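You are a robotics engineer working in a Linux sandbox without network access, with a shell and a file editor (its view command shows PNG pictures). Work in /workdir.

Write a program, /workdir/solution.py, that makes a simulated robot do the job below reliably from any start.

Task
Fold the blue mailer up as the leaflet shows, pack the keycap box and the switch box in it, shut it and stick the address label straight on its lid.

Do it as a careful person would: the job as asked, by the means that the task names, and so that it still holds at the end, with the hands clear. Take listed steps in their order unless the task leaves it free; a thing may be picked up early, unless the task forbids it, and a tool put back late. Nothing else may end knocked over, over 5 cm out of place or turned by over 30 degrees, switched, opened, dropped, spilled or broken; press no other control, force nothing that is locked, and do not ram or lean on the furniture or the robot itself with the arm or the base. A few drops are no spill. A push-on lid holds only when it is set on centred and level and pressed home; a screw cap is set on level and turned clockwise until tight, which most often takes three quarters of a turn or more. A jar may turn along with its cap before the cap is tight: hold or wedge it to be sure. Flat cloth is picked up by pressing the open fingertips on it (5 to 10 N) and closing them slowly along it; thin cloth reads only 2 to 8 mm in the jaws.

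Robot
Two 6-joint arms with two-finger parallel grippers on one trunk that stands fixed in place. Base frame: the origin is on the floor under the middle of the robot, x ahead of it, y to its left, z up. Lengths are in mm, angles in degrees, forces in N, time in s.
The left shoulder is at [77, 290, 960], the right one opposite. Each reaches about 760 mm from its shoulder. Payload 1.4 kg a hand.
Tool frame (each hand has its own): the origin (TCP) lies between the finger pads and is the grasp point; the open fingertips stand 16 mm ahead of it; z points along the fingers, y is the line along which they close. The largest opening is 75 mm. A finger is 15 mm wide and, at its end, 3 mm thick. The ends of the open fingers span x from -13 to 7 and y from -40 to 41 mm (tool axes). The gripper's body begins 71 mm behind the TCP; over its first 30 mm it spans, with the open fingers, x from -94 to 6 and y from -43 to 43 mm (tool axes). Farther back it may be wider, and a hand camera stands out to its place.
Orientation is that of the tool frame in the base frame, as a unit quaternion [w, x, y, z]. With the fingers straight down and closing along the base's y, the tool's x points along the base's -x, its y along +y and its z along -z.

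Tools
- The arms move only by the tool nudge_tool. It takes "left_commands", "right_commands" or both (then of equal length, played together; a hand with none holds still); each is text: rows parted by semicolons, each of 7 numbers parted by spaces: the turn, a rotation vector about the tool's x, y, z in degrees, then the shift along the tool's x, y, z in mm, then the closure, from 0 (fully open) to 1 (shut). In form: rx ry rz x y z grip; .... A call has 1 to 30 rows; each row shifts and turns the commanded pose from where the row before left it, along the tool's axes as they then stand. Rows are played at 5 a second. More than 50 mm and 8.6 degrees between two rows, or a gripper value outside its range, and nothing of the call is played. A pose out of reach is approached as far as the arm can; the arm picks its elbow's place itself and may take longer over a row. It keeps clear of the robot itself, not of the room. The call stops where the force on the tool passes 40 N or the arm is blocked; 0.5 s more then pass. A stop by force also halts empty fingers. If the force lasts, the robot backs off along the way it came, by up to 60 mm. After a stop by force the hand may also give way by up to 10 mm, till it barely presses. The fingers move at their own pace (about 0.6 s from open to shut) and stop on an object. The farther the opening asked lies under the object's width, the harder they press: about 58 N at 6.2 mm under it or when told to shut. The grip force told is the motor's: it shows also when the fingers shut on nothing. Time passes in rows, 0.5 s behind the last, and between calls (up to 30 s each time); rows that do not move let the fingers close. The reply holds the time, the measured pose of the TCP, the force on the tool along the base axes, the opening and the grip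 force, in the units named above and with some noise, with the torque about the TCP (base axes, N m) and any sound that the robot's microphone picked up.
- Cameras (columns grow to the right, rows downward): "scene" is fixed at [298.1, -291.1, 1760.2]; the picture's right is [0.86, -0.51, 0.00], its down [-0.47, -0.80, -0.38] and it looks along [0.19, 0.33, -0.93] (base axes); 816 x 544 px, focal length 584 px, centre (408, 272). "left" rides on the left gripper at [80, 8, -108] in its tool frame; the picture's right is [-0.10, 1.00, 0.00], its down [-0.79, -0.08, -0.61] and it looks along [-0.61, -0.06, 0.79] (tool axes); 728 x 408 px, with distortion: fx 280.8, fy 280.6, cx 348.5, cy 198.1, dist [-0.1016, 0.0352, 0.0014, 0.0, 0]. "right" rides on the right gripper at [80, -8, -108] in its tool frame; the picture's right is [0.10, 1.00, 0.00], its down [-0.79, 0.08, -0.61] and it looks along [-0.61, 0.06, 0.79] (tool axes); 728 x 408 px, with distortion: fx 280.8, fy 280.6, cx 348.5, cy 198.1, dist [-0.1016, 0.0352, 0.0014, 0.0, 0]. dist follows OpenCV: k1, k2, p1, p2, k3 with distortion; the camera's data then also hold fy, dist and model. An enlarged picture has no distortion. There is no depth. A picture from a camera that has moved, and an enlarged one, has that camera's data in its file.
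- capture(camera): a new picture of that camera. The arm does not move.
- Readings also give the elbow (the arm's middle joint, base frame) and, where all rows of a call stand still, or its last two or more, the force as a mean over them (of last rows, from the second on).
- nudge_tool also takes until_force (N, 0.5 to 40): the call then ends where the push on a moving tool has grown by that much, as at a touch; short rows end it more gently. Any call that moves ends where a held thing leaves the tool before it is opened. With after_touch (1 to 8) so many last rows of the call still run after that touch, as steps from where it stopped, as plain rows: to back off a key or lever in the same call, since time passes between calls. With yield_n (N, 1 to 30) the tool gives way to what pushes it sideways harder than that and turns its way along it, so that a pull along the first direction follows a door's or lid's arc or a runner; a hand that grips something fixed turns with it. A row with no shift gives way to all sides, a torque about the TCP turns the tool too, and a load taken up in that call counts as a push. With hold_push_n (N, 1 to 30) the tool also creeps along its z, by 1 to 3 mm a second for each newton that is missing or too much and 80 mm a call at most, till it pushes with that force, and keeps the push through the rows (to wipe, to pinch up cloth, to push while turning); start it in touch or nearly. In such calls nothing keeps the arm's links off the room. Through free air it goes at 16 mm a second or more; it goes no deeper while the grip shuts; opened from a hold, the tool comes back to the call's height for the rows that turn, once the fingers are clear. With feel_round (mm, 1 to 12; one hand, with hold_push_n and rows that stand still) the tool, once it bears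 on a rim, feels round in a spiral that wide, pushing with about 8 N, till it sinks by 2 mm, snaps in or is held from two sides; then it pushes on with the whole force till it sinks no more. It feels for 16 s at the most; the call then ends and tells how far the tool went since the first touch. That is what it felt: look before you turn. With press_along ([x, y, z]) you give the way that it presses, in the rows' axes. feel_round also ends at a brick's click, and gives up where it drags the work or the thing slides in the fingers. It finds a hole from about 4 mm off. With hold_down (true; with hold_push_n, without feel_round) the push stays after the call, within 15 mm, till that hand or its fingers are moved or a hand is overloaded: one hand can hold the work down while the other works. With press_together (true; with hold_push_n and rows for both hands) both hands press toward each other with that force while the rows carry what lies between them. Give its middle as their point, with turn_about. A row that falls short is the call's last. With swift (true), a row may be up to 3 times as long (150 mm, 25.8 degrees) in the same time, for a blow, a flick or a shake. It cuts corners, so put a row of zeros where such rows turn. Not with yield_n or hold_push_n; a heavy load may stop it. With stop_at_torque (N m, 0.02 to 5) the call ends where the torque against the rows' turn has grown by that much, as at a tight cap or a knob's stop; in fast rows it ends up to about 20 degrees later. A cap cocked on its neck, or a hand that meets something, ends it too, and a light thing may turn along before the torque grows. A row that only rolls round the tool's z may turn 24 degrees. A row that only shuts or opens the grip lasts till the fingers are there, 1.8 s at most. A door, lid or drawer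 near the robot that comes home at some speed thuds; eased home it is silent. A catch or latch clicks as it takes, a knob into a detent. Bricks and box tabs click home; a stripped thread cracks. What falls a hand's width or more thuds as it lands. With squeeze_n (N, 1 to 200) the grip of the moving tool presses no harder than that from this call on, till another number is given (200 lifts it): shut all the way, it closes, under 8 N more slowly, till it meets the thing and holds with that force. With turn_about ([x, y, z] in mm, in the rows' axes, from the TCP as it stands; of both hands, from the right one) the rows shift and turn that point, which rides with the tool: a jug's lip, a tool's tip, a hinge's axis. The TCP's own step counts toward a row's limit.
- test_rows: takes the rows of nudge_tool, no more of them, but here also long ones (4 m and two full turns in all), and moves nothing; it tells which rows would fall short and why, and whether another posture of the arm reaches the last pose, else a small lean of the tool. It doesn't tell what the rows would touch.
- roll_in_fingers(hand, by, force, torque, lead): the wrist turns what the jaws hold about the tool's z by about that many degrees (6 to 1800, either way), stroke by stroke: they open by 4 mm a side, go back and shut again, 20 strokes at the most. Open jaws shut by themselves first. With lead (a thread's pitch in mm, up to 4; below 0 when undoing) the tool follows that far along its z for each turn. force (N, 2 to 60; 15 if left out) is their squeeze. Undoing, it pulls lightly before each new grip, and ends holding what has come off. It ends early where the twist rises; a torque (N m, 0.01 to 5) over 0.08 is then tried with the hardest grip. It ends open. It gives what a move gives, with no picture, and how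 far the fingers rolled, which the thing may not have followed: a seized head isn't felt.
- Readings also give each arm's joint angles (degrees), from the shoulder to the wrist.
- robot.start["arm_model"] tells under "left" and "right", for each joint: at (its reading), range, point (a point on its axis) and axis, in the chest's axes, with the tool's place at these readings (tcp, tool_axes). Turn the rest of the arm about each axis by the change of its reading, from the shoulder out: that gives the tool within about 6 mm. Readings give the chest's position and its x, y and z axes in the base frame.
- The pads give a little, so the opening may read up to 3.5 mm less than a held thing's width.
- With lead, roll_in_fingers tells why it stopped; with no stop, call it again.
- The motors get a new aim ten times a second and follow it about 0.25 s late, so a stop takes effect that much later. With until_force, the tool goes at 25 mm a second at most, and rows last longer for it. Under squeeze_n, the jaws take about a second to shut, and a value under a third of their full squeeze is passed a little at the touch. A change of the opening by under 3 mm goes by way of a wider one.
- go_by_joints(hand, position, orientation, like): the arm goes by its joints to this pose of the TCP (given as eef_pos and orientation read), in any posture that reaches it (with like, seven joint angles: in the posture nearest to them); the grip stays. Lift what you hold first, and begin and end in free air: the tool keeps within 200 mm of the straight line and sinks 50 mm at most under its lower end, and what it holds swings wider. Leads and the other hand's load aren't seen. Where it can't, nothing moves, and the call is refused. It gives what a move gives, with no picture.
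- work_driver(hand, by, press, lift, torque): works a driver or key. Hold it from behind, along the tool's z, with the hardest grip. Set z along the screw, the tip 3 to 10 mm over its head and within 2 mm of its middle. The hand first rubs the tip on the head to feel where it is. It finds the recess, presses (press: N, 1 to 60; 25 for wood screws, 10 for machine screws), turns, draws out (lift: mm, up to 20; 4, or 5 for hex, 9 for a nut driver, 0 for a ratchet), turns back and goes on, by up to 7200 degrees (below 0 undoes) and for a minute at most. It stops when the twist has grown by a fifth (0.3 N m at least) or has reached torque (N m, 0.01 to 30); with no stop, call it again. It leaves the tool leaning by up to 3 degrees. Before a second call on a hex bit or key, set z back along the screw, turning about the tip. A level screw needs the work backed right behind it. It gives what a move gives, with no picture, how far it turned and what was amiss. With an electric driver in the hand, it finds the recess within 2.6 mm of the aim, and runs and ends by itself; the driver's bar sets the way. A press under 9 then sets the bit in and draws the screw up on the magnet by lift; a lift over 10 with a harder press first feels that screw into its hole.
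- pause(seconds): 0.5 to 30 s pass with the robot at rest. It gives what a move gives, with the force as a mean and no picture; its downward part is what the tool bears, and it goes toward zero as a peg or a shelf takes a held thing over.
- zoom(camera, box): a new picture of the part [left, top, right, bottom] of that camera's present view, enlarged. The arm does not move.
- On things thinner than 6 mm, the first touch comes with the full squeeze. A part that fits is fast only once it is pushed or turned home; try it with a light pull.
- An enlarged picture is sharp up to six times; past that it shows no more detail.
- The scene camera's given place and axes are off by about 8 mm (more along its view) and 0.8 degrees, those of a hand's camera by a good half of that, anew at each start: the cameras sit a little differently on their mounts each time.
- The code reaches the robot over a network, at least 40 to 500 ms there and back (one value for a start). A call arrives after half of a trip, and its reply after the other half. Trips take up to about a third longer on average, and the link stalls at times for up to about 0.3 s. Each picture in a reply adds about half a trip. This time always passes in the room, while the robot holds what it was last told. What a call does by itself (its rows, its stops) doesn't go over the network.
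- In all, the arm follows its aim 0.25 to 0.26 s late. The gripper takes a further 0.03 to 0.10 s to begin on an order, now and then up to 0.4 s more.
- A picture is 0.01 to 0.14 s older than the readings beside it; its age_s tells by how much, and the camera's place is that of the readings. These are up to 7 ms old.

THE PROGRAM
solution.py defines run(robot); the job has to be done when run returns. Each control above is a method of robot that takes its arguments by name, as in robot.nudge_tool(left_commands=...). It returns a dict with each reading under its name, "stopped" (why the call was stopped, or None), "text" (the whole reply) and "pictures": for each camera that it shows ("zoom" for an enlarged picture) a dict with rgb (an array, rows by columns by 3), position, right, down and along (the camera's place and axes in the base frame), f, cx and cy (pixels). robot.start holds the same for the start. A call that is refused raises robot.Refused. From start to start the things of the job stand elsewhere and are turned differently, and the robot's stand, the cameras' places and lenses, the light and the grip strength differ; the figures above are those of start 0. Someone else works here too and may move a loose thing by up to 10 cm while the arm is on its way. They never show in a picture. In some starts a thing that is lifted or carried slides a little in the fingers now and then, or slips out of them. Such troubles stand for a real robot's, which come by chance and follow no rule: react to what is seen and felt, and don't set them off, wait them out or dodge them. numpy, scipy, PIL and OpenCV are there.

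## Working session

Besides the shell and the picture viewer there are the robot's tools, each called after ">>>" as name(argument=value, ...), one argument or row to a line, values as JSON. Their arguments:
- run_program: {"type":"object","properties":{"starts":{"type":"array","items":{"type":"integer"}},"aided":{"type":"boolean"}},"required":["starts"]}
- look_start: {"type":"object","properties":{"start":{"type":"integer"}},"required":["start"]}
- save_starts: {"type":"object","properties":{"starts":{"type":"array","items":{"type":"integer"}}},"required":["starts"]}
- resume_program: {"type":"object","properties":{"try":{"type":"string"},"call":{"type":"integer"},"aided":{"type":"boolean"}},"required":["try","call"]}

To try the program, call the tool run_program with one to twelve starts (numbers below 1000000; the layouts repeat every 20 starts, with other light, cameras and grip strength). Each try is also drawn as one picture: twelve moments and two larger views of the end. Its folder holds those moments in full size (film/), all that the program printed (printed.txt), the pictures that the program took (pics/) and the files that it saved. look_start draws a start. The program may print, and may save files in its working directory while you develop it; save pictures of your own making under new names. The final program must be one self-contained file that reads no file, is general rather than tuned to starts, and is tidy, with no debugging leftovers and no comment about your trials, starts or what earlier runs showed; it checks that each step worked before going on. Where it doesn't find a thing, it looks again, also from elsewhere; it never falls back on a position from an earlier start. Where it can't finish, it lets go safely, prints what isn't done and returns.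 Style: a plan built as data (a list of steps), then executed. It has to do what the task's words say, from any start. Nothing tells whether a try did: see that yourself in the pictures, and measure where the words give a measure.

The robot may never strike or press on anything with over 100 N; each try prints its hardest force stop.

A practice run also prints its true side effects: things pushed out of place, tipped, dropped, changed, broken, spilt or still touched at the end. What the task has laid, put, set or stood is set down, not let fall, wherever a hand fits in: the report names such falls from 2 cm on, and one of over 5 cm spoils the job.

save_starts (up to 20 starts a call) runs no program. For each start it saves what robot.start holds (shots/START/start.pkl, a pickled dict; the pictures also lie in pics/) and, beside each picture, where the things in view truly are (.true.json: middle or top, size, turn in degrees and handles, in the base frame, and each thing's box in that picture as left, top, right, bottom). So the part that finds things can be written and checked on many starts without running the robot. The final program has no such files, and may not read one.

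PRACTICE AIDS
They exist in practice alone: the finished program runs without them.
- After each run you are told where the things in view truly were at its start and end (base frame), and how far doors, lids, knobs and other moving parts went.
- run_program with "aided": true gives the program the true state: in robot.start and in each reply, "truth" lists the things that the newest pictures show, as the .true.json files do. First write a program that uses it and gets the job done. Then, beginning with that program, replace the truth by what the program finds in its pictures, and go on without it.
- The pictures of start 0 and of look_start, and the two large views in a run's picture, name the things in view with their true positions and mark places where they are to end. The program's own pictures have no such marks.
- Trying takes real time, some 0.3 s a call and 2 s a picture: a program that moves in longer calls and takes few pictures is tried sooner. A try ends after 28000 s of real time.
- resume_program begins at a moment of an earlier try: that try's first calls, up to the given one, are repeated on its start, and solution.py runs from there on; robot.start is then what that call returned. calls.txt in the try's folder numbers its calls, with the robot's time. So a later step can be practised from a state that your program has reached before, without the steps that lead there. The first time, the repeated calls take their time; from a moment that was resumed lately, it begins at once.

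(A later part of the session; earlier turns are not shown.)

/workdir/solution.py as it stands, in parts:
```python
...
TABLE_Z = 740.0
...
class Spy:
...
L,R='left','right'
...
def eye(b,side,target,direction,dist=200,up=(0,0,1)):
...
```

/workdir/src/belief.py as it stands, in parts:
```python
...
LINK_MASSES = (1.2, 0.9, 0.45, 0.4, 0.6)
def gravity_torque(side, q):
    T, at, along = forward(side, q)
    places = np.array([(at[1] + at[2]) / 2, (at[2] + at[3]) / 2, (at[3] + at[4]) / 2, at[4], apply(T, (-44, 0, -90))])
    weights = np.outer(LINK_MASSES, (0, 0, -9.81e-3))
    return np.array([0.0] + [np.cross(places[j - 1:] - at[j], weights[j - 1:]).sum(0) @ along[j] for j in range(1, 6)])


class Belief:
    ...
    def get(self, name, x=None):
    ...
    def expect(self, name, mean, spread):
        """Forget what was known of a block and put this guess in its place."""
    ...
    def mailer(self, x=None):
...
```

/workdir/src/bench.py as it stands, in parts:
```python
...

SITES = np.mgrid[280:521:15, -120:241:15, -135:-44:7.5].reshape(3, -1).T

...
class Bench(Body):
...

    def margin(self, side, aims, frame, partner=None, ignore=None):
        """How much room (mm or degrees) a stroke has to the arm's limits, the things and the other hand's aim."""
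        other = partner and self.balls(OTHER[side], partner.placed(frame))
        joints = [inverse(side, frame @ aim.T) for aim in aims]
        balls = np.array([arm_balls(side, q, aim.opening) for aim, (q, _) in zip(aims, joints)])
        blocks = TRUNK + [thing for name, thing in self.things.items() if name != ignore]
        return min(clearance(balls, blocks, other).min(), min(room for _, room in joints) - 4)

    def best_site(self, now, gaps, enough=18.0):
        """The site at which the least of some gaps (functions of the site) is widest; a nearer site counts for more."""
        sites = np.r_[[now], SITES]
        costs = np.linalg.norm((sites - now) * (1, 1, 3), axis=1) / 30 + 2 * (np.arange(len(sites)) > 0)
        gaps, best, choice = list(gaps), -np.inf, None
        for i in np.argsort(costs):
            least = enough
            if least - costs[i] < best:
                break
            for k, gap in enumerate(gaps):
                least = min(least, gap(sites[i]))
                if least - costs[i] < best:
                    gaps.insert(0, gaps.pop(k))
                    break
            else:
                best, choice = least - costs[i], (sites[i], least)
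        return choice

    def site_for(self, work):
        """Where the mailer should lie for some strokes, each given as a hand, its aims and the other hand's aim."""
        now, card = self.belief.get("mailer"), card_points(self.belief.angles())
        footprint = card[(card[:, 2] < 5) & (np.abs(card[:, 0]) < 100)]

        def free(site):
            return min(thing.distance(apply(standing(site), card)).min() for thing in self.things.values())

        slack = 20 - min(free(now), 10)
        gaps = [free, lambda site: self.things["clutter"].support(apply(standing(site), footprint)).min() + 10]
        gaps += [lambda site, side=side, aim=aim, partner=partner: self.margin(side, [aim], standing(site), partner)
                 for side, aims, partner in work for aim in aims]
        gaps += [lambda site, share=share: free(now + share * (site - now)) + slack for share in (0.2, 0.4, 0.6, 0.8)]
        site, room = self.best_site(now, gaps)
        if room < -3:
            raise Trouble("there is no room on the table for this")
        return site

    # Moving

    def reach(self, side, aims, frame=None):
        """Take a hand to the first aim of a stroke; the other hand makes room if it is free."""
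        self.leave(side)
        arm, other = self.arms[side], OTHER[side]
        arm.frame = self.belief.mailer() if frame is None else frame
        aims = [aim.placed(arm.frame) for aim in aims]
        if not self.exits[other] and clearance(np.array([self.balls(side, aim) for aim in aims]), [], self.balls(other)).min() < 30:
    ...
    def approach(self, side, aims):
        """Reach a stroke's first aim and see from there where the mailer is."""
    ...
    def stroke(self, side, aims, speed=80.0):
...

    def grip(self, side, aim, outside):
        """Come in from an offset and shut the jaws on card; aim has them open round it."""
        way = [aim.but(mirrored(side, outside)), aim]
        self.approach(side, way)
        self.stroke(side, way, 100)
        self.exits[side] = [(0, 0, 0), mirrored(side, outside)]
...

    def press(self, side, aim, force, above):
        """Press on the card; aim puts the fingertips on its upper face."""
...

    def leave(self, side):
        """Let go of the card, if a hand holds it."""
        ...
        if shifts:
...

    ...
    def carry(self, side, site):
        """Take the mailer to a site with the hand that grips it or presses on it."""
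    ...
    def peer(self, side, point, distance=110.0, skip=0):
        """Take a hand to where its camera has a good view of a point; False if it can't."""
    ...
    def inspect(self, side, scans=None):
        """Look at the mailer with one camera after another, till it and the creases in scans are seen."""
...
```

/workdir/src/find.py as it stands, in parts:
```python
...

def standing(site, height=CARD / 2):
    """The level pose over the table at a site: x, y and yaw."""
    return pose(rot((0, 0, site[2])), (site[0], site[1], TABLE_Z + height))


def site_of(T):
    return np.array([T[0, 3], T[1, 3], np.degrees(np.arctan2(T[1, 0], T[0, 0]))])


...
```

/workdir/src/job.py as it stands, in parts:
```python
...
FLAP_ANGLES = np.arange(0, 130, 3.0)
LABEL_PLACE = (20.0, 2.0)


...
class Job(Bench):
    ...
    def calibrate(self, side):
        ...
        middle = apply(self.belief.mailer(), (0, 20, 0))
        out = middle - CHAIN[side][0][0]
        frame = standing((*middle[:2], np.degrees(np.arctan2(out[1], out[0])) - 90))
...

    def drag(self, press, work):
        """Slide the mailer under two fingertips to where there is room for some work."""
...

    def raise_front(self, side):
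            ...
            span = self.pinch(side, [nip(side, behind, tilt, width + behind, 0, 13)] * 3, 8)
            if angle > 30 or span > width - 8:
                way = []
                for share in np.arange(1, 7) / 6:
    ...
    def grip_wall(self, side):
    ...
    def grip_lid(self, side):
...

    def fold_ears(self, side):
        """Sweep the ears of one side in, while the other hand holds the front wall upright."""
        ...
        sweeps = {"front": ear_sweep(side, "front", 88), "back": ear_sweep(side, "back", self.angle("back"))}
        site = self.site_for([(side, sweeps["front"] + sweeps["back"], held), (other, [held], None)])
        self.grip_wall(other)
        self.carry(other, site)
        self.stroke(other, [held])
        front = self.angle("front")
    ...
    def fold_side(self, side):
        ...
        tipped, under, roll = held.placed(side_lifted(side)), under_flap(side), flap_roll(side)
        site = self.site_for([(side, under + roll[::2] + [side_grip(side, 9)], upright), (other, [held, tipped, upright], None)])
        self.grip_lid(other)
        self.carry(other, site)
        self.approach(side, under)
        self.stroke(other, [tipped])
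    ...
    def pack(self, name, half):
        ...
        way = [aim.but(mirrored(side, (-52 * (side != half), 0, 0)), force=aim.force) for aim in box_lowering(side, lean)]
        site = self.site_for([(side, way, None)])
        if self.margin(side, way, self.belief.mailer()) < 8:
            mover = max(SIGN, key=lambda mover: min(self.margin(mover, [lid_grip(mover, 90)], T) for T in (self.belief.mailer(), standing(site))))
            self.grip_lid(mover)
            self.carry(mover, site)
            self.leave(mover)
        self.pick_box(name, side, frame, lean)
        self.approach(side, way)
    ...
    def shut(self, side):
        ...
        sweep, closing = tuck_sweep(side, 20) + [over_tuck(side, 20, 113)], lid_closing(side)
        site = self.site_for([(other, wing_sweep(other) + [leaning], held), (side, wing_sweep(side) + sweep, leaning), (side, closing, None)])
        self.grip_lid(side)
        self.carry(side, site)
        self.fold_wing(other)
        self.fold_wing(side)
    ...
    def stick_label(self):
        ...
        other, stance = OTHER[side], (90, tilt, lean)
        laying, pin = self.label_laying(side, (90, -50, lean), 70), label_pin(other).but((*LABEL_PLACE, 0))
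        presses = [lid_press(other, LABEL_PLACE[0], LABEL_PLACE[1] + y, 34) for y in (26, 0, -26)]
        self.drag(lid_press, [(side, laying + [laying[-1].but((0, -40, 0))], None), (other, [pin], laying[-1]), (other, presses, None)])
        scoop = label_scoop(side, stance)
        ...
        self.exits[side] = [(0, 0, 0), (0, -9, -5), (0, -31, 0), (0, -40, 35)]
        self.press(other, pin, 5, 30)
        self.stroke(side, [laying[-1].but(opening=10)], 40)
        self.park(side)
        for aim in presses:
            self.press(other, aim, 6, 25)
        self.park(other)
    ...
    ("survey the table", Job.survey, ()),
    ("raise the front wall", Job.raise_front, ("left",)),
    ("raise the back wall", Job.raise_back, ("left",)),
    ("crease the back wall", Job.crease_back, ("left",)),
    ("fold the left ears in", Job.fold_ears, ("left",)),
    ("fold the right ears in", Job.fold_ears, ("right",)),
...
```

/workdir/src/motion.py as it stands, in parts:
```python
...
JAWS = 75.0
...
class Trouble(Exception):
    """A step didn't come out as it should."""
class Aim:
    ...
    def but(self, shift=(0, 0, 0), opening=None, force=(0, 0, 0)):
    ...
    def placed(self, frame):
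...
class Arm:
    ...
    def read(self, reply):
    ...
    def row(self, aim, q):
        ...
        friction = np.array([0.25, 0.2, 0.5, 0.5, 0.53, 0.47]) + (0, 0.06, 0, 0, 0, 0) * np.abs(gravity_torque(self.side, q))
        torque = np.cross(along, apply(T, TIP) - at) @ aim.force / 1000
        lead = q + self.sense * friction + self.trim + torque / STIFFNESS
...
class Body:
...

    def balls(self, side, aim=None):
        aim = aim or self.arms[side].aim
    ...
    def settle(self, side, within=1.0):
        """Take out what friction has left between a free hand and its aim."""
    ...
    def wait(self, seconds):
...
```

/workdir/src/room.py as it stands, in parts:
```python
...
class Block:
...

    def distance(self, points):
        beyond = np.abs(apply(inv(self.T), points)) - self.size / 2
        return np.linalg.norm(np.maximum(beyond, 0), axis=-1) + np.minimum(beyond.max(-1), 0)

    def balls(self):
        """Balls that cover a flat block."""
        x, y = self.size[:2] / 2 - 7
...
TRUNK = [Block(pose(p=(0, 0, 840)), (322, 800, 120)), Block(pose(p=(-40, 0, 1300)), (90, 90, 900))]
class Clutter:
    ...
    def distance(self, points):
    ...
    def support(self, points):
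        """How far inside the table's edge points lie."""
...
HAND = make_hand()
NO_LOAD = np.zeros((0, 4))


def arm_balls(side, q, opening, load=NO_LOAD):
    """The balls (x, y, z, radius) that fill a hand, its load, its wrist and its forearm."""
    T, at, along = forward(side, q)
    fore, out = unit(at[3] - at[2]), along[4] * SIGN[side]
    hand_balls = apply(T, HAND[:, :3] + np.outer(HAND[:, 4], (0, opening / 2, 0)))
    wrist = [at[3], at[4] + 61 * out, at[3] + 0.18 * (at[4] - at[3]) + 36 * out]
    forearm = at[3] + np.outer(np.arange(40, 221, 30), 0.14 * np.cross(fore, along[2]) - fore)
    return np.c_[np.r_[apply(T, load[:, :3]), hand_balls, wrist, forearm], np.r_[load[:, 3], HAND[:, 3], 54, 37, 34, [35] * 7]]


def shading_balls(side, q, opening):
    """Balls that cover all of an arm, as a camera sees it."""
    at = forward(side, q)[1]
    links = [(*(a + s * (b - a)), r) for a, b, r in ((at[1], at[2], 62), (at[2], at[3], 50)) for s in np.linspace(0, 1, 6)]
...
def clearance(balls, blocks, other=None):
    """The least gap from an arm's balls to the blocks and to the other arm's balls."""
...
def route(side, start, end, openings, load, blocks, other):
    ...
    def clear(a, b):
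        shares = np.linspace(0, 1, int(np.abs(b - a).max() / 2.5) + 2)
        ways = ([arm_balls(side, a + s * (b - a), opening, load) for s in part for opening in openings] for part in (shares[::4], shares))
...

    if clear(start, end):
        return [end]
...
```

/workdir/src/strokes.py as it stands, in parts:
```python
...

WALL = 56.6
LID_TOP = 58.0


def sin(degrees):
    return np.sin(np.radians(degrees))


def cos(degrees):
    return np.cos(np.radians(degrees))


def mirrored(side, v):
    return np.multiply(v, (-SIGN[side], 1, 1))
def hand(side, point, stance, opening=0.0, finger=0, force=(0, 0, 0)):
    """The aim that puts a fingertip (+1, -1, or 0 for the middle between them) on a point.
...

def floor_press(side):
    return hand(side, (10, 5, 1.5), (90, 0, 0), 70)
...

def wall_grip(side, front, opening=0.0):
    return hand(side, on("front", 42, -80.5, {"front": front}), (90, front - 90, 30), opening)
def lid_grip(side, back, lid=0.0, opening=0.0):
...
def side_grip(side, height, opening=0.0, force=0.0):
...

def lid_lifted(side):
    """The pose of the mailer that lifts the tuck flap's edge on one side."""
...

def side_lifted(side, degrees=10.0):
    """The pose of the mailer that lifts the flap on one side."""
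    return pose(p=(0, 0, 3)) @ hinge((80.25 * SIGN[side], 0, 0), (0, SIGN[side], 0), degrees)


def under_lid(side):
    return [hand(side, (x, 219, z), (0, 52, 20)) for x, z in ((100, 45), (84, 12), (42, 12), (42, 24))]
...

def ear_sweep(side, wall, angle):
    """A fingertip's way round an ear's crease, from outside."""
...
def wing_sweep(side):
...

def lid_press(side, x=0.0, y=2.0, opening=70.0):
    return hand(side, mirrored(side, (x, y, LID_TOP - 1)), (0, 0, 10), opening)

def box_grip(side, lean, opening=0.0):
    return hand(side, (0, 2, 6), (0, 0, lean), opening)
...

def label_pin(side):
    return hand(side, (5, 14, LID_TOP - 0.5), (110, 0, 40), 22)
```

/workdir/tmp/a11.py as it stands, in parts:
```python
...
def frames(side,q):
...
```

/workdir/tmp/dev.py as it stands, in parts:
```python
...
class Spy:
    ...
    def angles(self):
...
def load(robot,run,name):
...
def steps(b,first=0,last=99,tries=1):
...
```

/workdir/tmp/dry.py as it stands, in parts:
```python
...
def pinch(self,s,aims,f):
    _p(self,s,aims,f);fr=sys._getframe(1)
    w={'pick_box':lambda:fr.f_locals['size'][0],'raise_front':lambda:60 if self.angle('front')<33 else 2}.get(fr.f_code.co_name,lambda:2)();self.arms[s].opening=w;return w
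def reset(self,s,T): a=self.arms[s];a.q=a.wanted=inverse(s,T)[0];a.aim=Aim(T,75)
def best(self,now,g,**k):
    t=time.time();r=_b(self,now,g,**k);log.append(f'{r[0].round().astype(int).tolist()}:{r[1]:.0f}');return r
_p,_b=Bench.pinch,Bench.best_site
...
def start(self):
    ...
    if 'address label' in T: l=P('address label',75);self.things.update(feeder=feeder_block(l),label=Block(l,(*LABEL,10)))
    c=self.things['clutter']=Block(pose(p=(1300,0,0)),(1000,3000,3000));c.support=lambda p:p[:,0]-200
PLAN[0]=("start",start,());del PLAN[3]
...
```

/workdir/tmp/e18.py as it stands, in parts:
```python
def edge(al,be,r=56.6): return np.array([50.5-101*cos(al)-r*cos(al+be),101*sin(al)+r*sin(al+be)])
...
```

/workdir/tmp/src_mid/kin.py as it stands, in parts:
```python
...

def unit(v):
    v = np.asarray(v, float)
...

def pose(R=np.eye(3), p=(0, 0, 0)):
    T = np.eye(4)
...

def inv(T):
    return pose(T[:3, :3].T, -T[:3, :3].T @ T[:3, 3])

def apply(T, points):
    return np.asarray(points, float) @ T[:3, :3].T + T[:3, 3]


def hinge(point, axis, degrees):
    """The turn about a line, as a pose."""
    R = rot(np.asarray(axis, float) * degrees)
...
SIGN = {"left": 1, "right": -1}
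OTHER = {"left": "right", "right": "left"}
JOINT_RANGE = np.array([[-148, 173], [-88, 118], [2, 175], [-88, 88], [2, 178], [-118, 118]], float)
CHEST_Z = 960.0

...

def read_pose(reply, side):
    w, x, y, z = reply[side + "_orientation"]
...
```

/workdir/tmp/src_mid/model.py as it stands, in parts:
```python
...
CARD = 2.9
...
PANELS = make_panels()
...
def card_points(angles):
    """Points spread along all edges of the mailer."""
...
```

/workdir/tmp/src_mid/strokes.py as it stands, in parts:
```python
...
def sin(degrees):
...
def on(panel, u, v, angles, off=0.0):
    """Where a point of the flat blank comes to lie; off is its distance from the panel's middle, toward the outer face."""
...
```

```bash
cd /workdir; python3 - <<'E'
import re
def sub(f,a,b,new):
    s=open(f).read();i=s.index(a);j=s.index(b,i) if b else len(s);open(f,'w').write(s[:i]+new+s[j:])
def rep(f,a,b):
    s=open(f).read();assert a in s,a;open(f,'w').write(s.replace(a,b))
open('tmp/ed.py','w').write('''def sub(f,a,b,new):
    f='/workdir/src/'+f+'.py';s=open(f).read();i=s.index(a);j=s.index(b,i) if b else len(s);open(f,'w').write(s[:i]+new+s[j:])
def rep(f,a,b):
    f='/workdir/src/'+f+'.py';s=open(f).read();assert a in s,a;open(f,'w').write(s.replace(a,b))
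''')
exec(open('tmp/ed.py').read())
sub('kin','def pose(','def inv(','''def cross(a, b):
    return a[..., (1, 2, 0)] * b[..., (2, 0, 1)] - a[..., (2, 0, 1)] * b[..., (1, 2, 0)]


def pose(R=np.eye(3), p=(0, 0, 0)):
    T = np.zeros(R.shape[:-2] + (4, 4))
    T[..., :3, :3], T[..., :3, 3], T[..., 3, 3] = R, p, 1
    return T


''')
sub('kin','def apply(','def hinge(','''def apply(T, points):
    """Points as one pose, or each of a stack of poses, places them."""
    return np.asarray(points, float) @ T[..., :3, :3].swapaxes(-1, -2) + (T[:, None, :3, 3] if T.ndim > 2 else T[:3, 3])


''')
sub('kin','CHEST_Z =','def read_pose','''FOOT = {side: np.array([60.0, 300 * s, 960]) for side, s in SIGN.items()}
X, Y, Z = np.eye(3)


def forward(side, q):
    """The tool pose, the joint points and the joint axes at joint angles q, or at each of a stack of them."""
    s = SIGN[side]
    swing, shoulder, elbow, wrist, yaw, roll = np.radians(q).T[..., None]
    out = np.cos(swing) * X - s * np.sin(swing) * Y
    across = cross(Z, out)
    pitches = np.array([shoulder, shoulder + elbow, shoulder + elbow + wrist])
    ahead, below = np.sin(pitches) * out + np.cos(pitches) * Z, np.cos(pitches) * out - np.sin(pitches) * Z
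    at = np.cumsum([FOOT[side] + 0 * out, 20 * out, 264 * ahead[0], 245 * ahead[1] - 60 * below[1], 74 * ahead[2], 0 * out], 0)
    z = np.sin(yaw) * ahead[2] - s * np.cos(yaw) * across
    x = np.cos(roll) * below[2] - s * np.sin(roll) * cross(z, below[2])
    along = np.array([0 * out - s * Z, across, across, across, -s * below[2], -s * z])
    return pose(np.stack([x, cross(z, x), z], -1), at[4] + 44 * x + 166.3 * z), at, along


def inverse(side, T):
    """Joint angles for a tool pose, and the least room to a joint's limit in degrees (below 0: out of reach)."""
    s = SIGN[side]
    x, z = T[..., :3, 0], T[..., :3, 2]
    wrist = T[..., :3, 3] - 44 * x - 166.3 * z - FOOT[side]
    bearing = np.arctan2(wrist[..., 1], wrist[..., 0])
    out = np.cos(bearing)[..., None] * X + np.sin(bearing)[..., None] * Y
    pitch = np.arctan2((z * out).sum(-1), z[..., 2]) % (2 * np.pi)
    r, h = (wrist * out).sum(-1) - 20 - 74 * np.sin(pitch), wrist[..., 2] - 74 * np.cos(pitch)
    upper, fore, kink = 264.0, np.hypot(60, 245), np.arctan2(60, 245)
    cosine = (r * r + h * h - upper ** 2 - fore ** 2) / (2 * upper * fore)
    bend = np.arccos(np.minimum(cosine, 1))
    shoulder = np.arctan2(r, h) - np.arctan2(fore * np.sin(bend), upper + fore * np.cos(bend))
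    below = np.cos(pitch)[..., None] * out - np.sin(pitch)[..., None] * Z
    roll = np.arctan2((cross(below, x) * z).sum(-1), (below * x).sum(-1))
    yaw = np.arccos(0.999999 * s * cross(z, out)[..., 2])
    q = np.degrees([-s * bearing, shoulder, bend + kink, pitch - shoulder - bend - kink, yaw, -s * roll]).T
    stretch = np.degrees(bend) - 12 - 100 * np.maximum(cosine - 1, 0)
    return q, np.minimum(stretch, np.minimum(q - JOINT_RANGE[:, 0], JOINT_RANGE[:, 1] - q).min(-1))


''')
rep('kin','np.minimum(cosine, 1))','cosine.clip(-1, 1))')
rep('kin','np.arccos(0.999999 * s * cross(z, out)[..., 2])','np.arccos((s * cross(z, out)[..., 2]).clip(-1, 1))')
rep('kin','''def unit(v):''','''def sin(degrees):
    return np.sin(np.radians(degrees))


def cos(degrees):
    return np.cos(np.radians(degrees))


def unit(v):''')
sub('strokes','def sin(','def mirrored','')
rep('belief','CHAIN[side][0][0]','FOOT[side]');rep('job','CHAIN[side][0][0]','FOOT[side]')
sub('belief','    weights = np.outer','\n\nclass','''    moments = cross(places - at[:, None], np.outer(LINK_MASSES, -9.81e-3 * Z)) @ along[..., None]
    return np.triu(moments[..., 0], -1).sum(1)
''')
rep('motion','np.cross(along','cross(along')
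sub('find','def standing','def site_of','''def standing(site, height=CARD / 2):
    """The level pose over the table at a site (x, y and yaw), or at each of a stack of sites."""
    site = np.asarray(site, float)
    return pose(Rotation.from_rotvec(np.radians(site * Z)).as_matrix(), site * (1, 1, 0) + (TABLE_Z + height) * Z)


''')
sub('room','def arm_balls','def shading_balls','''def arm_balls(side, q, opening, load=NO_LOAD):
    """The balls (x, y, z, radius) that fill a hand, its load, its wrist and its forearm."""
    T, at, along = forward(side, q)
    fore, out = (at[3] - at[2]) / 252, along[4] * SIGN[side]
    hand_balls = apply(T, np.concatenate([load[:, :3], HAND[:, :3] + HAND[:, 4:] * Y * opening / 2]))
    wrist = [at[3], at[4] + 61 * out, at[3] + 0.18 * (at[4] - at[3]) + 36 * out]
    backward = 0.14 * cross(fore, along[2]) - fore
    middles = np.concatenate([hand_balls, np.stack(wrist + [at[3] + back * backward for back in range(40, 221, 30)], -2)], -2)
    radii = np.concatenate([load[:, 3], HAND[:, 3], [54, 37, 34] + [35] * 7])
    return np.concatenate([middles, radii[:, None] + 0 * middles[..., :1]], -1)


''')
sub('room','    def distance(self, points):\n        beyond','    def balls','''    def distance(self, points):
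        x, y, z = (np.abs((points - self.T[:3, 3]) @ self.T[:3, :3]) - self.size / 2).T
        outside = np.sqrt(np.maximum(x, 0) ** 2 + np.maximum(y, 0) ** 2 + np.maximum(z, 0) ** 2)
        return (outside + np.minimum(np.maximum(np.maximum(x, y), z), 0)).T

''')
sub('room','        shares = np.linspace(0, 1, int(np.abs(b - a)','    if clear(start, end)','''        way = np.linspace(a, b, int(np.abs(b - a).max() / 2.5) + 2)
        return all(clearance(arm_balls(side, way, opening, load), blocks, other).min() > least for opening in openings)

''')
sub('bench','    def margin(','    # Moving','''    def margin(self, side, aims, frame, partner=None, ignore=None):
        """How much room (mm or degrees) a stroke has to the arm's limits, the things and the other hand's aim.

        frame may be a stack of frames.
        """
        blocks = TRUNK + [thing for name, thing in self.things.items() if name != ignore]
        gaps = []
        for aim in aims:
            q, room = inverse(side, frame @ aim.T)
            balls = arm_balls(side, q, aim.opening)
            gaps += [room - 3, clearance(balls, blocks) - 3]
            if partner:
                others = arm_balls(OTHER[side], inverse(OTHER[side], frame @ partner.T)[0], partner.opening)
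                apart = balls[..., -BULKY:, None, :] - others[..., None, -BULKY:, :] * (1, 1, 1, -1)
                gaps.append((np.linalg.norm(apart[..., :3], axis=-1) - apart[..., 3]).min((-1, -2)) - 10)
        return np.min(gaps, 0)

    def best_site(self, now, usual, gaps, enough=16.0):
        """The site at which the least of some gaps (functions of sites) is widest, and that gap; near sites count for more."""
        sites = np.r_[[now], usual + SITE_GRID]
        costs = sum(np.linalg.norm((sites - site) * (1, 1, 3), axis=1) / 50 for site in (now, usual))
        costs[0] -= 3
        best, choice = -np.inf, None
        for batch in np.split(np.argsort(costs), [1, 50, 250, 1000, 3000]):
            least = np.full(len(batch), enough)
            for gap in gaps:
                hopeful = least - costs[batch] > best
                batch, least = batch[hopeful], least[hopeful]
                if len(batch):
                    least = np.minimum(least, gap(sites[batch]))
            if (least - costs[batch] > best).any():
                i = np.argmax(least - costs[batch])
                best, choice = least[i] - costs[batch[i]], (sites[batch[i]], least[i])
        return choice

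    def site_for(self, work):
        """Where the mailer should lie for some strokes, each given as a hand, its aims and the other hand's aim."""
        now, card = self.belief.get("mailer"), card_points(self.belief.angles())
        footprint = card[(card[:, 2] < 5) & (np.abs(card[:, 0]) < 100)]

        def free(sites):
            return np.min([thing.distance(apply(standing(sites), card)).min(-1) for thing in self.things.values()], 0)

        def room(side, aim, partner):
            return lambda sites: self.margin(side, [aim], standing(sites), partner)

        slack = 18 - min(free(now), 10)
        gaps = [room(side, aim, None) for side, aims, _ in work for aim in aims[::-1]]
        gaps += [free, lambda sites: self.things["clutter"].support(apply(standing(sites), footprint)).min(-1) + 10]
        gaps += [lambda sites, share=share: free(now + share * (sites - now)) + slack for share in (0.2, 0.4, 0.6, 0.8)]
        gaps += [room(side, aim, partner) for side, aims, partner in work if partner for aim in aims]
        site, least = self.best_site(now, USUAL_SITE, gaps)
        if least < -3:
            raise Trouble("there is no room on the table for this")
        return site

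''')
rep('bench','SITES = np.mgrid[280:521:15, -120:241:15, -135:-44:7.5].reshape(3, -1).T','''USUAL_SITE = np.array([380.0, 70, -90])
SITE_GRID = np.mgrid[-120:136:15, -180:181:15, -45:46:7.5].reshape(3, -1).T''')
rep('room','NO_LOAD = np.zeros((0, 4))','''BULKY = (HAND[:, 4] == 0).sum() + 10    # so many of an arm's last balls are not in its fingers
NO_LOAD = np.zeros((0, 4))''')
sub('bench','    def grip(self','    def leave(','''    def take_hold(self, hold):
        side, aim = hold.side, hold.aim
        self.approach(side, hold.way)
        self.exits[side] = [(0, 0, 0), hold.outside]
        if hold.force:
            self.stroke(side, [hold.way[0], aim.but(8 * Z), aim.but(1.5 * Z), aim.but(1.5 * Z, force=-hold.force * Z)], 110)
            return
        self.stroke(side, hold.way, 100)
        self.settle(side)
        if not 1 < self.pinch(side, [aim.but(opening=opening) for opening in (24, 11, 0, 0, 0)], 50) < 6:
            raise Trouble(f"the {side} hand didn't get hold of the card")

''')
sub('strokes','def floor_press','def wall_grip','''class Hold:
    """A way to hold the mailer: the hand comes to an aim from an offset, and presses with a force or else grips."""

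    def __init__(self, side, aim, outside, force=0.0):
        self.side, self.aim, self.outside, self.force = side, aim, mirrored(side, outside), force
        self.way = [aim.but(self.outside), aim]


def floor_hold(side):
    return Hold(side, hand(side, (10, 5, 1.5), (90, 0, 0), 70), (0, 0, 62), 12)


def flap_hold(side):
    return Hold(side, hand(side, (126, -6, 2.5), (0, 32, 25)), (0, 0, 62), 12)


def wall_hold(side, front):
    return Hold(side, wall_grip(side, front, 34), (25, -6, 50))


def lid_hold(side, back, lid):
    return Hold(side, lid_grip(side, back, lid, 40), (75, 5, 30))


def tuck_hold(side):
    return Hold(side, lid_arc(side)[0].but((0, 6, 2), 46), (0, 0, 66))


def top_hold(side, x=0.0, y=2.0, opening=70.0, force=8.0):
    return Hold(side, hand(side, mirrored(side, (x, y, LID_TOP - 1)), (0, 0, 10), opening), (0, 0, 28), force)


def nip(side, flap, behind, tilt, span, opening, force):
    """One fingertip on the card behind a flap's crease, the other a span away from it at the flap's edge."""
    x, finger = {"front": (25, 1), "tuck": (0, -1)}[flap]
    point = (x, PANELS[flap][1][1] + finger * behind, 1.5)
    return hand(side, point, (90, finger * tilt, 0), span, finger).but(opening=opening, force=-force * Z)


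def front_push(side):
    return [hand(side, on("front", 15, -94, {"front": angle}, 4), (90, -24, 25), force=force * np.array([0, sin(angle), cos(angle)]))
            for angle, force in ((55, 0), (75, 0), (95, 2), (115, 2), (135, 2), (155, 4.5))]


def lid_arc(side):
    """The jaws hold the tuck flap's foot and lead it round the back wall's crease, pulling the lid straight."""
    way = []
    for angle, tilt, pull in ((0, 18, 0), (10, 18, 0), (25, 18, 0), (45, 18, 0), (60, 18, 0.5), (75, 18, 0.5), (92, 18, 0.5),
                              (105, 18, 1), (120, 32, 1), (130, 36, 1.2), (140, 41, 1.5), (150, 43, 1.5)):
        outward, onward = np.array([[0, cos(angle), sin(angle)], [0, -sin(angle), cos(angle)]])
        point = (20, 50.5 - 8 * sin(tilt), 8 * cos(tilt)) + 154.2 * outward
        way.append(hand(side, point, (90, -tilt, 5), force=(pull * outward + onward) * (angle > 0)))
    return way


''')
sub('strokes','def lid_lifted','def side_lifted','')
sub('strokes','def under_lid','def ear_sweep','')
rep('strokes','def side_lifted(side, degrees=10.0)','def side_lifted(side)');rep('strokes','(0, SIGN[side], 0), degrees)','(0, SIGN[side], 0), 10)')
sub('strokes','def lid_press','def box_grip','')
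sub('strokes','def label_pin',None,'''def label_hold(side):
    return Hold(side, hand(side, (5, 12, LID_TOP - 0.5), (110, 0, 40), 22).but((*LABEL_PLACE, 0)), (10, 0, 30), 5)
''')
rep('strokes','WALL = 56.6\n','WIDTHS = {"front": 56.6, "tuck": 50.0}\nLABEL_PLACE = (20.0, 2.0)\n');rep('job','LABEL_PLACE = (20.0, 2.0)\n','')
sub('job','    def drag(self','    def fold_ears','''    def wall_hold(self, side):
        return wall_hold(side, self.angle("front"))

    def lid_hold(self, side):
        return lid_hold(side, self.angle("back"), self.angle("lid"))

    def handles(self):
        """The holds by which the mailer can be moved as it now is."""
        if self.angle("back") < 25:
            kinds = [floor_hold]
        elif self.angle("lid") > 75:
            kinds = [top_hold]
        else:
            kinds = [self.lid_hold, self.wall_hold]
        return [kind(side) for kind in kinds for side in SIGN]

    def bring(self, work, hold=None):
        """Move the mailer to where there is room for some work, and take a hold on it there."""
        work = work + ([(hold.side, hold.way, None)] if hold else [])
        now, site = self.belief.mailer(), self.site_for(work)
        carries = hold and not hold.force and self.margin(hold.side, hold.way, now) > 3
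        if not carries and not np.allclose(site, site_of(now)):
            handle = max(self.handles(), key=lambda handle: min(self.margin(handle.side, handle.way, np.array([now, standing(site)])).min(), 16))
            self.take_hold(handle)
            self.carry(handle.side, self.site_for(work + [(handle.side, handle.way, None)]))
            self.leave(handle.side)
        if hold:
            self.take_hold(hold)
        if carries:
            self.carry(hold.side, self.site_for(work))

    def raise_flap(self, side, flap, tilt):
        """Nip a flap between its edge and its crease and lever it up by tilting the hand, a little higher each time."""
        def aim(*state):
            return nip(side, flap, *state)

        strokes = [aim(15, -3, JAWS, JAWS, 0).but(40 * Z), aim(15, -3, JAWS, JAWS, 0), aim(1, tilt, 50, JAWS, 0), aim(1, tilt, 0, 0, 0)]
        for count in range(10):
            angle = self.angle(flap)
            if angle > 62:
                return
            if not count or self.margin(side, strokes, self.belief.mailer()) < 0:
                self.bring([(side, strokes + [stroke.but(12 * Y) for stroke in strokes], None)])
            width = WIDTHS[flap] * cos(angle)
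            behind, level = min(JAWS - width - (8.5 if angle > 8 else 5.5), 15), -3 if angle < 4 else -1
            down = aim(behind, level, JAWS, JAWS, 13)
            above = down.but((30 + angle / 2) * Z)
            if not count:
                self.approach(side, [above])
            self.reach(side, [above])
            self.stroke(side, [down.but(z * Z) for z in (20, 6, 1)] + [down], 100)
            behind -= 3
            span = self.pinch(side, [aim(behind, level, width + behind, 0, 13)] * 3, 8)
            if angle > 30 or span > width - 8:
                way = []
                for share in np.arange(1, 7) / 6:
                    rest = behind * max(0, 1 - 1.5 * share)
                    way.append(aim(rest + 1, tilt * share, (width + rest) * (1 - 0.5 * share * (angle > 33)), 0, min(13, 17 - 11 * share)))
                span = self.pinch(side, way, 8)
                span = self.pinch(side, [aim(1, tilt, span, 0, 5)] * 3, 8)
            if span < 8 and angle > 25:
                self.wait(2)
                self.stroke(side, [aim(1, 0, span, 0, 3)] + [aim(14, 0, 40, 40, 0).but(z * Z) for z in (6, 75)], 150)
                self.belief.expect(flap, 72, 7)
            else:
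                self.stroke(side, [self.arms[side].aim.placed(inv(self.arms[side].frame)).but(25 * Z, JAWS), above.but(5 * Z)], 200)
                self.belief.expect(flap, angle + 8, 6)
            self.inspect(side, {flap: WALL_ANGLES})
        raise Trouble(f"the {flap} flap doesn't come up")

    def raise_back(self, side):
        """Lead the lid over to the front by its tuck flap, till the back wall's crease has set; the other hand holds the mailer."""
        hold, grip, arc = flap_hold(OTHER[side]), tuck_hold(side), lid_arc(side)
        self.bring([(side, grip.way + arc[3::2] + front_push(side)[::5], hold.aim)], hold)
        self.take_hold(grip)
        self.stroke(side, arc, 100)
        self.wait(9)
        self.exits[side] = [(0, 0, 0), (0, -22, 55)]
        self.stroke(side, [aim.but() for aim in arc[9:5:-1]], 150)
        self.leave(side)
        for crease, angle, spread in (("back", 80, 5), ("lid", 1, 3), ("tuck", 22, 8)):
            self.belief.expect(crease, angle, spread)
        self.peer(side, apply(self.belief.mailer(), (0, 0, 70)))
        self.inspect(side, {"back": WALL_ANGLES})
        if self.angle("back") < 74:
            raise Trouble("the back wall leans out")

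    def set_front(self, side):
        """Push the front wall in as far as it goes, so that it springs back to upright."""
        hold, push = flap_hold(OTHER[side]), front_push(side)
        way = [push[0].but(45 * Z)] + push
        if not self.exits[hold.side]:
            self.bring([(side, way, hold.aim)], hold)
        self.approach(side, way)
        self.stroke(side, way, 100)
        self.wait(6)
        self.pinch(side, [push[1]], 50)
        self.stroke(side, way[:1], 150)
        self.leave(hold.side)
        self.belief.expect("front", 82, 4)
        self.inspect(side, {"front": WALL_ANGLES})
        if self.angle("front") < 79:
            raise Trouble("the front wall leans out")

''')
rep('job','''        site = self.site_for([(side, sweeps["front"] + sweeps["back"], held), (other, [held], None)])
        self.grip_wall(other)
        self.carry(other, site)
''','''        self.bring([(side, sweeps["front"] + sweeps["back"], held)], self.wall_hold(other))
''')
rep('job','''        site = self.site_for([(side, under + roll[::2] + [side_grip(side, 9)], upright), (other, [held, tipped, upright], None)])
        self.grip_lid(other)
        self.carry(other, site)
''','''        self.bring([(side, under + roll[::2] + [side_grip(side, 9)], upright), (other, [held, tipped, upright], None)], self.lid_hold(other))
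''')
rep('job','''        site = self.site_for([(other, wing_sweep(other) + [leaning], held), (side, wing_sweep(side) + sweep, leaning), (side, closing, None)])
        self.grip_lid(side)
        self.carry(side, site)
''','''        self.bring([(other, wing_sweep(other) + [leaning], held), (side, wing_sweep(side) + sweep, leaning), (side, closing, None)], self.lid_hold(side))
''')
sub('job','        site = self.site_for([(side, way, None)])','        self.pick_box','''        if self.margin(side, way, self.belief.mailer()) < 8:
            self.bring([(side, way, None)])
''')
rep('job','label_pin(other).but((*LABEL_PLACE, 0))','label_hold(other)')
rep('job','lid_press(other, LABEL_PLACE[0], LABEL_PLACE[1] + y, 34)','top_hold(other, LABEL_PLACE[0], LABEL_PLACE[1] + y, 34, 6)')
rep('job','self.drag(lid_press, [(side, laying + [laying[-1].but((0, -40, 0))], None), (other, [pin], laying[-1]), (other, presses, None)])','self.bring([(side, laying + [laying[-1].but((0, -40, 0))], None), (other, pin.way, laying[-1]), (other, [press.aim for press in presses], None)])')
rep('job','self.press(other, pin, 5, 30)','self.take_hold(pin)')
rep('job','''for aim in presses:
            self.press(other, aim, 6, 25)''','''for press in presses:
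            self.take_hold(press)''')
sub('job','    ("raise the front wall"','    ("fold the left ears','''    ("raise the front wall", Job.raise_flap, ("left", "front", 42)),
    ("raise the tuck flap", Job.raise_flap, ("left", "tuck", 48)),
    ("raise the back wall", Job.raise_back, ("left",)),
    ("set the front wall upright", Job.set_front, ("left",)),
''')
rep('job','''self.stroke(side, [self.arms[side].aim.placed(inv(self.arms[side].frame)).but(25 * Z, JAWS), above.but(5 * Z)], 200)''','''self.stroke(side, [aim(8, (tilt - 10) * caught, JAWS, JAWS, 0).but(8 * Z), above.but(5 * Z)], 200)''')
rep('job','''            if angle > 30 or span > width - 8:
''','''            caught = angle > 30 or span > width - 8
            if caught:
''')
E
sed -i "s/'raise_front':lambda:60 if self.angle('front')<33/'raise_flap':lambda:60 if fr.f_locals['angle']<33/; s/def best(self,now,g,\*\*k)/def best(self,*a)/; s/_b(self,now,g,\*\*k)/_b(self,*a)/; s/p\[:,0\]-200/p[...,0]-200/" tmp/dry.py
cat > tmp/t2.py <<'E'
exec(open('/workdir/tmp/lib.py').read());N=dict(forward=forward,inverse=inverse,g=gravity_torque,ab=arm_balls)
O={}
for f in 'kin model vision find belief room'.split(): exec(open(f'/workdir/tmp/src_mid/{f}.py').read(),O)
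q=np.random.uniform([-40,0,60,-60,30,-90],[60,70,150,80,150,90],(5,6))
for s in SIGN:
    for k in range(3): print(max(np.abs(a-b).max() for a,b in zip(forward(s,q[k]),O['forward'](s,q[k]))).round(6),np.abs(inverse(s,forward(s,q)[0])[0]-q).max().round(6),np.abs(gravity_torque(s,q[k])-O['gravity_torque'](s,q[k])).max().round(6),np.abs(arm_balls(s,q,30)[k]-O['arm_balls'](s,q[k],30)).max().round(2))
E
python3 tmp/t2.py; export OMP_NUM_THREADS=1; V=1 python3 tmp/dry.py 10 0
```

```text
0.0 0.0 0.0 0.17
0.0 0.0 0.0 0.17
0.0 0.0 0.0 0.19
0.0 0.0 0.0 0.17
0.0 0.0 0.0 0.17
0.0 0.0 0.0 0.19
10 cpu 8 robot s 549 
   start: 
   calibrate the left arm: 
   calibrate the right arm: 
   raise the front wall: [320, 130, -82]:13
   raise the tuck flap: [275, 145, -82]:16
   raise the back wall: [395, 115, -98]:10
   set the front wall upright: 
   fold the left ears in: [395, 115, -98]:16
   fold the right ears in: [395, 190, -82]:16
   fold the left side: [395, 190, -90]:16 TROUBLE the side's tab didn't click home @[222]
   fold the right side: [350, 70, -90]:15 TROUBLE the side's tab didn't click home @[222]
   pack the keycap box: 
   pack the switch box: 
   shut the lid: [335, 40, -90]:16
   stick the label on: [395, 10, -120]:16
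0 cpu 5 robot s 527 
   start: 
   calibrate the left arm: 
   calibrate the right arm: 
   raise the front wall: [350, 70, -60]:16
   raise the tuck flap: [320, 70, -52]:16
   raise the back wall: [395, 70, -75]:16
   set the front wall upright: 
   fold the left ears in: [395, 70, -90]:16
   fold the right ears in: [395, 70, -90]:16
   fold the left side: [395, 70, -90]:16 TROUBLE the side's tab didn't click home @[222]
   fold the right side: [395, 70, -90]:16 TROUBLE the side's tab didn't click home @[222]
   pack the keycap box: 
   pack the switch box: 
   shut the lid: [395, 55, -90]:16
   stick the label on: [410, 55, -90]:16
```

```bash
cd /workdir; cat > tmp/r.py <<'E'

def run(robot):
    b=Job(Spy(robot));steps(b,0,7)
E
./mk tmp/r.py; cat > show <<'E'
#!/bin/bash
# show logs of the newest batch (or batch $B), from step $1 on, for starts $2...
cd /workdir; n=${B:-$(ls runs | tail -1 | cut -c1-3)}; from=$1; shift; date
for d in $(if [ $# = 0 ]; then ls -d runs/${n}_*; else for s in "$@"; do echo runs/${n}_start$s; done; fi); do echo "=== $d"; sed -n "/^## $from /,/^## ${TO:-99} /p" $d/log.txt | grep -Ev "${SKIP:-XXXX}" | cut -c1-${W:-200}; done
E
cat > sum <<'E'
#!/bin/bash
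cd /workdir; n=${B:-$(ls runs | tail -1 | cut -c1-3)}; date
for d in runs/${n}_*; do echo "${d#runs/}: $(grep '^##' $d/log.txt | tail -1)"; grep -E 'TROUBLE|^   !' $d/log.txt | grep -v "heard: click'\]\|left the tool" | cut -c1-${W:-230} | sed 's/^ */      /'; done
E
chmod +x show sum
```

```text
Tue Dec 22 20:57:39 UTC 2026
```

>>> run_program(
  starts=[0,1,2,3,4,5,6,7,8,9],
  aided=true,
)

```text
start 0: the program ran to its end; ended at 15 s after 15 calls; force stops 0; side effects: none; picture: runs/076_start0/film.png
truly, at the start (base frame, mm): blue mailer middle [442.0, 79.0, 741.0], turned -122.0 degrees; keycap box middle [621.0, 276.0, 748.0], turned -135.0 degrees; blue mailer inside top [445.0, 77.0, 743.0], turned -122.0 degrees; switch box middle [464.0, -206.0, 748.0], turned -98.0 degrees; address label middle [580.0, -156.0, 815.0], turned -110.0 degrees; blue mailer front wall middle [375.0, 122.0, 741.0], turned to 0.0 degrees (shut 90.0, open 0.0); blue mailer right front ear middle [323.0, 38.0, 741.0], turned to -0.0 degrees (shut 90.0, open 0.0); blue mailer left front ear middle [429.0, 204.0, 741.0], turned to -0.0 degrees (shut 90.0, open 0.0); blue mailer right outer wall middle [383.0, -13.0, 741.0], turned to -0.0 degrees (shut 90.0, open 0.0); blue mailer left outer wall middle [500.0, 171.0, 741.0], turned to -0.0 degrees (shut 90.0, open 0.0); blue mailer right wall top middle [366.0, -39.0, 741.0], turned to -0.0 degrees (shut 90.0, open 0.0); blue mailer left wall top middle [517.0, 198.0, 741.0], turned to -0.0 degrees (shut 90.0, open 0.0); blue mailer right inner wall middle [349.0, -66.0, 741.0], turned to -0.0 degrees (shut 90.0, open 0.0); blue mailer back wall middle [508.0, 37.0, 741.0], turned to -0.0 degrees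 (shut 90.0, open 0.0); blue mailer left inner wall middle [534.0, 224.0, 741.0], turned to -0.0 degrees (shut 90.0, open 0.0); blue mailer right back ear middle [454.0, -46.0, 741.0], turned to 0.0 degrees (shut 90.0, open 0.0)
truly, at the end (base frame, mm): blue mailer middle [442.0, 79.0, 741.0], turned -122.0 degrees; keycap box middle [621.0, 276.0, 748.0], turned -135.0 degrees; blue mailer inside top [445.0, 77.0, 743.0], turned -122.0 degrees; switch box middle [464.0, -206.0, 748.0], turned -98.0 degrees; address label middle [580.0, -156.0, 815.0], turned -110.0 degrees; green plug middle [347.0, 438.0, 748.0], turned 90.0 degrees; yellow plug middle [395.0, 438.0, 748.0], turned 90.0 degrees; red plug middle [443.0, 414.0, 748.0], turned 90.0 degrees; blue plug middle [491.0, 414.0, 748.0], turned 90.0 degrees; blue mailer left front ear middle [429.0, 204.0, 741.0], turned to -0.0 degrees (shut 90.0, open 0.0); blue mailer front wall middle [375.0, 122.0, 741.0], turned to 0.0 degrees (shut 90.0, open 0.0); blue mailer left inner wall middle [534.0, 224.0, 741.0], turned to -0.0 degrees (shut 90.0, open 0.0); blue mailer left wall top middle [517.0, 198.0, 741.0], turned to -0.0 degrees (shut 90.0, open 0.0); chip heat sink middle [595.0, -445.0, 748.0], turned -90.0 degrees; blue mailer left outer wall middle [500.0, 171.0, 741.0], turned to -0.0 degrees (shut 90.0, open 0.0); processor middle [595.0, -515.0, 757.0], turned -90.0 degrees
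truly, parts that move: blue mailer front wall turns from 90 (shut) to 0 (open) degrees: 0 at the start, 0 to 0 on the way, 0 at the end; blue mailer right front ear turns from 90 (shut) to 0 (open) degrees: -0 at the start, -0 to -0 on the way, -0 at the end; blue mailer left front ear turns from 90 (shut) to 0 (open) degrees: -0 at the start, -0 to -0 on the way, -0 at the end; blue mailer right outer wall turns from 90 (shut) to 0 (open) degrees: -0 at the start, -0 to -0 on the way, -0 at the end; blue mailer left outer wall turns from 90 (shut) to 0 (open) degrees: -0 at the start, -0 to -0 on the way, -0 at the end; blue mailer right wall top turns from 90 (shut) to 0 (open) degrees: -0 at the start, -0 to -0 on the way, -0 at the end; blue mailer left wall top turns from 90 (shut) to 0 (open) degrees: -0 at the start, -0 to -0 on the way, -0 at the end; blue mailer right inner wall turns from 90 (shut) to 0 (open) degrees: -0 at the start, -0 to -0 on the way, -0 at the end

start 1: the program ran to its end; ended at 43 s after 34 calls; force stops 0; side effects: none; picture: runs/076_start1/film.png
truly, at the start (base frame, mm): blue mailer middle [301.0, 117.0, 741.0], turned -98.0 degrees; keycap box middle [474.0, 331.0, 748.0], turned 14.0 degrees; blue mailer inside top [305.0, 116.0, 743.0], turned -98.0 degrees; switch box middle [236.0, -167.0, 748.0], turned -58.0 degrees; address label middle [356.0, -173.0, 815.0], turned -61.0 degrees; blue mailer left wall top middle [320.0, 257.0, 741.0], turned to -0.0 degrees (shut 90.0, open 0.0); blue mailer left outer wall middle [316.0, 225.0, 741.0], turned to -0.0 degrees (shut 90.0, open 0.0); blue mailer left inner wall middle [325.0, 287.0, 741.0], turned to -0.0 degrees (shut 90.0, open 0.0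); blue mailer left front ear middle [238.0, 226.0, 741.0], turned to -0.0 degrees (shut 90.0, open 0.0); blue mailer left back ear middle [391.0, 204.0, 741.0], turned to 0.0 degrees (shut 90.0, open 0.0); blue mailer right inner wall middle [277.0, -53.0, 741.0], turned to -0.0 degrees (shut 90.0, open 0.0); blue mailer right wall top middle [281.0, -22.0, 741.0], turned to -0.0 degrees (shut 90.0, open 0.0); blue mailer front wall middle [223.0, 128.0, 741.0], turned to 0.0 degrees (shut 90.0, open 0.0); blue mailer back wall middle [379.0, 106.0, 741.0], turned to -0.0 degrees (shut 90.0, open 0.0); blue mailer right outer wall middle [285.0, 9.0, 741.0], turned to -0.0 degrees (shut 90.0, open 0.0); blue mailer left lid wing middle [468.0, 184.0, 741.0], turned to 0.0 degrees (shut 90.0, open 0.0)
truly, at the end (base frame, mm): blue mailer middle [320.0, 126.0, 742.0], turned -92.0 degrees; keycap box middle [474.0, 331.0, 748.0], turned 14.0 degrees; blue mailer inside top [324.0, 126.0, 743.0], turned -92.0 degrees; switch box middle [236.0, -167.0, 748.0], turned -58.0 degrees; address label middle [356.0, -173.0, 815.0], turned -61.0 degrees; blue mailer front wall middle [241.0, 130.0, 742.0], turned to 0.1 degrees (shut 90.0, open 0.0); blue mailer left front ear middle [247.0, 228.0, 742.0], turned to 0.0 degrees (shut 90.0, open 0.0); blue mailer left outer wall middle [325.0, 235.0, 742.0], turned to 0.0 degrees (shut 90.0, open 0.0); blue mailer right front ear middle [238.0, 31.0, 742.0], turned to 0.0 degrees (shut 90.0, open 0.0); blue mailer left wall top middle [326.0, 267.0, 742.0], turned to -0.0 degrees (shut 90.0, open 0.0); blue mailer right outer wall middle [315.0, 17.0, 742.0], turned to 0.0 degrees (shut 90.0, open 0.0); blue mailer back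 wall middle [399.0, 123.0, 742.0], turned to 0.0 degrees (shut 90.0, open 0.0); blue mailer left inner wall middle [327.0, 298.0, 742.0], turned to -0.0 degrees (shut 90.0, open 0.0); blue mailer left back ear middle [402.0, 222.0, 742.0], turned to 0.1 degrees (shut 90.0, open 0.0); blue mailer right wall top middle [314.0, -15.0, 742.0], turned to -0.0 degrees (shut 90.0, open 0.0); blue mailer right back ear middle [393.0, 24.0, 742.0], turned to 0.0 degrees (shut 90.0, open 0.0)
truly, parts that move: blue mailer left wall top turns from 90 (shut) to 0 (open) degrees: -0 at the start, -0 to -0 on the way, -0 at the end; blue mailer left outer wall turns from 90 (shut) to 0 (open) degrees: -0 at the start, -0 to -0 on the way, 0 at the end; blue mailer left inner wall turns from 90 (shut) to 0 (open) degrees: -0 at the start, -0 to -0 on the way, -0 at the end; blue mailer left front ear turns from 90 (shut) to 0 (open) degrees: -0 at the start, -0 to -0 on the way, 0 at the end; blue mailer left back ear turns from 90 (shut) to 0 (open) degrees: 0 at the start, 0 to 0.1 on the way, 0.1 at the end; blue mailer right inner wall turns from 90 (shut) to 0 (open) degrees: -0 at the start, -0 to -0 on the way, -0 at the end; blue mailer right wall top turns from 90 (shut) to 0 (open) degrees: -0 at the start, -0 to -0 on the way, -0 at the end; blue mailer front wall turns from 90 (shut) to 0 (open) degrees: 0 at the start, 0 to 0.1 on the way, 0.1 at the end

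start 2: the program ran to its end; ended at 12 s after 9 calls; force stops 0; side effects: none; picture: runs/076_start2/film.png
truly, at the start (base frame, mm): blue mailer middle [239.0, 103.0, 741.0], turned -79.0 degrees; keycap box middle [356.0, 335.0, 748.0], turned 178.0 degrees; blue mailer inside top [243.0, 104.0, 743.0], turned -79.0 degrees; switch box middle [217.0, -183.0, 748.0], turned 100.0 degrees; address label middle [354.0, -130.0, 815.0], turned -121.0 degrees; blue mailer right inner wall middle [271.0, -66.0, 741.0], turned to -0.0 degrees (shut 90.0, open 0.0); blue mailer right wall top middle [266.0, -35.0, 741.0], turned to -0.0 degrees (shut 90.0, open 0.0); label feeder middle [390.0, -152.0, 777.0], turned -121.0 degrees; blue mailer right outer wall middle [260.0, -4.0, 741.0], turned to -0.0 degrees (shut 90.0, open 0.0); blue mailer left back ear middle [297.0, 215.0, 741.0], turned to 0.0 degrees (shut 90.0, open 0.0); blue mailer left outer wall middle [219.0, 210.0, 741.0], turned to -0.0 degrees (shut 90.0, open 0.0); blue mailer right front ear middle [182.0, -9.0, 741.0], turned to -0.0 degrees (shut 90.0, open 0.0); blue mailer back wall middle [317.0, 118.0, 741.0], turned to -0.0 degrees (shut 90.0, open 0.0); blue mailer left wall top middle [213.0, 241.0, 741.0], turned to -0.0 degrees (shut 90.0, open 0.0); blue mailer right back ear middle [334.0, 20.0, 741.0], turned to 0.0 degrees (shut 90.0, open 0.0); blue mailer left lid wing middle [376.0, 220.0, 741.0], turned to 0.0 degrees (shut 90.0, open 0.0)
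truly, at the end (base frame, mm): blue mailer middle [239.0, 103.0, 741.0], turned -79.0 degrees; keycap box middle [356.0, 335.0, 748.0], turned 178.0 degrees; blue mailer inside top [243.0, 104.0, 743.0], turned -79.0 degrees; switch box middle [217.0, -183.0, 748.0], turned 100.0 degrees; address label middle [354.0, -130.0, 815.0], turned -121.0 degrees; chip heat sink middle [445.0, -395.0, 748.0], turned -90.0 degrees; processor middle [445.0, -465.0, 757.0], turned -90.0 degrees; processor rest middle [445.0, -465.0, 747.0], turned -90.0 degrees; blue plug middle [341.0, 464.0, 748.0], turned 90.0 degrees; label feeder middle [390.0, -152.0, 777.0], turned -121.0 degrees; processor cooler middle [555.0, -465.0, 761.0], turned -90.0 degrees; cooler fan middle [555.0, -375.0, 747.0], turned -90.0 degrees; blue mailer left inner wall middle [207.0, 272.0, 741.0], turned to -0.0 degrees (shut 90.0, open 0.0); blue mailer left wall top middle [213.0, 241.0, 741.0], turned to -0.0 degrees (shut 90.0, open 0.0); beeper middle [625.0, -375.0, 746.0], turned -90.0 degrees; mainboard test rig middle [530.0, -630.0, 765.0], turned -90.0 degrees
truly, parts that move: blue mailer right inner wall turns from 90 (shut) to 0 (open) degrees: -0 at the start, -0 to -0 on the way, -0 at the end; blue mailer right wall top turns from 90 (shut) to 0 (open) degrees: -0 at the start, -0 to -0 on the way, -0 at the end; blue mailer right outer wall turns from 90 (shut) to 0 (open) degrees: -0 at the start, -0 to -0 on the way, -0 at the end; blue mailer left back ear turns from 90 (shut) to 0 (open) degrees: 0 at the start, 0 to 0 on the way, 0 at the end; blue mailer left outer wall turns from 90 (shut) to 0 (open) degrees: -0 at the start, -0 to -0 on the way, -0 at the end; blue mailer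 right front ear turns from 90 (shut) to 0 (open) degrees: -0 at the start, -0 to -0 on the way, -0 at the end; blue mailer back wall turns from 90 (shut) to 0 (open) degrees: -0 at the start, -0 to -0 on the way, -0 at the end; blue mailer left wall top turns from 90 (shut) to 0 (open) degrees: -0 at the start, -0 to -0 on the way, -0 at the end

start 3: the program ran to its end; ended at 216 s after 154 calls; force stops 0; side effects: none; picture: runs/076_start3/film.png
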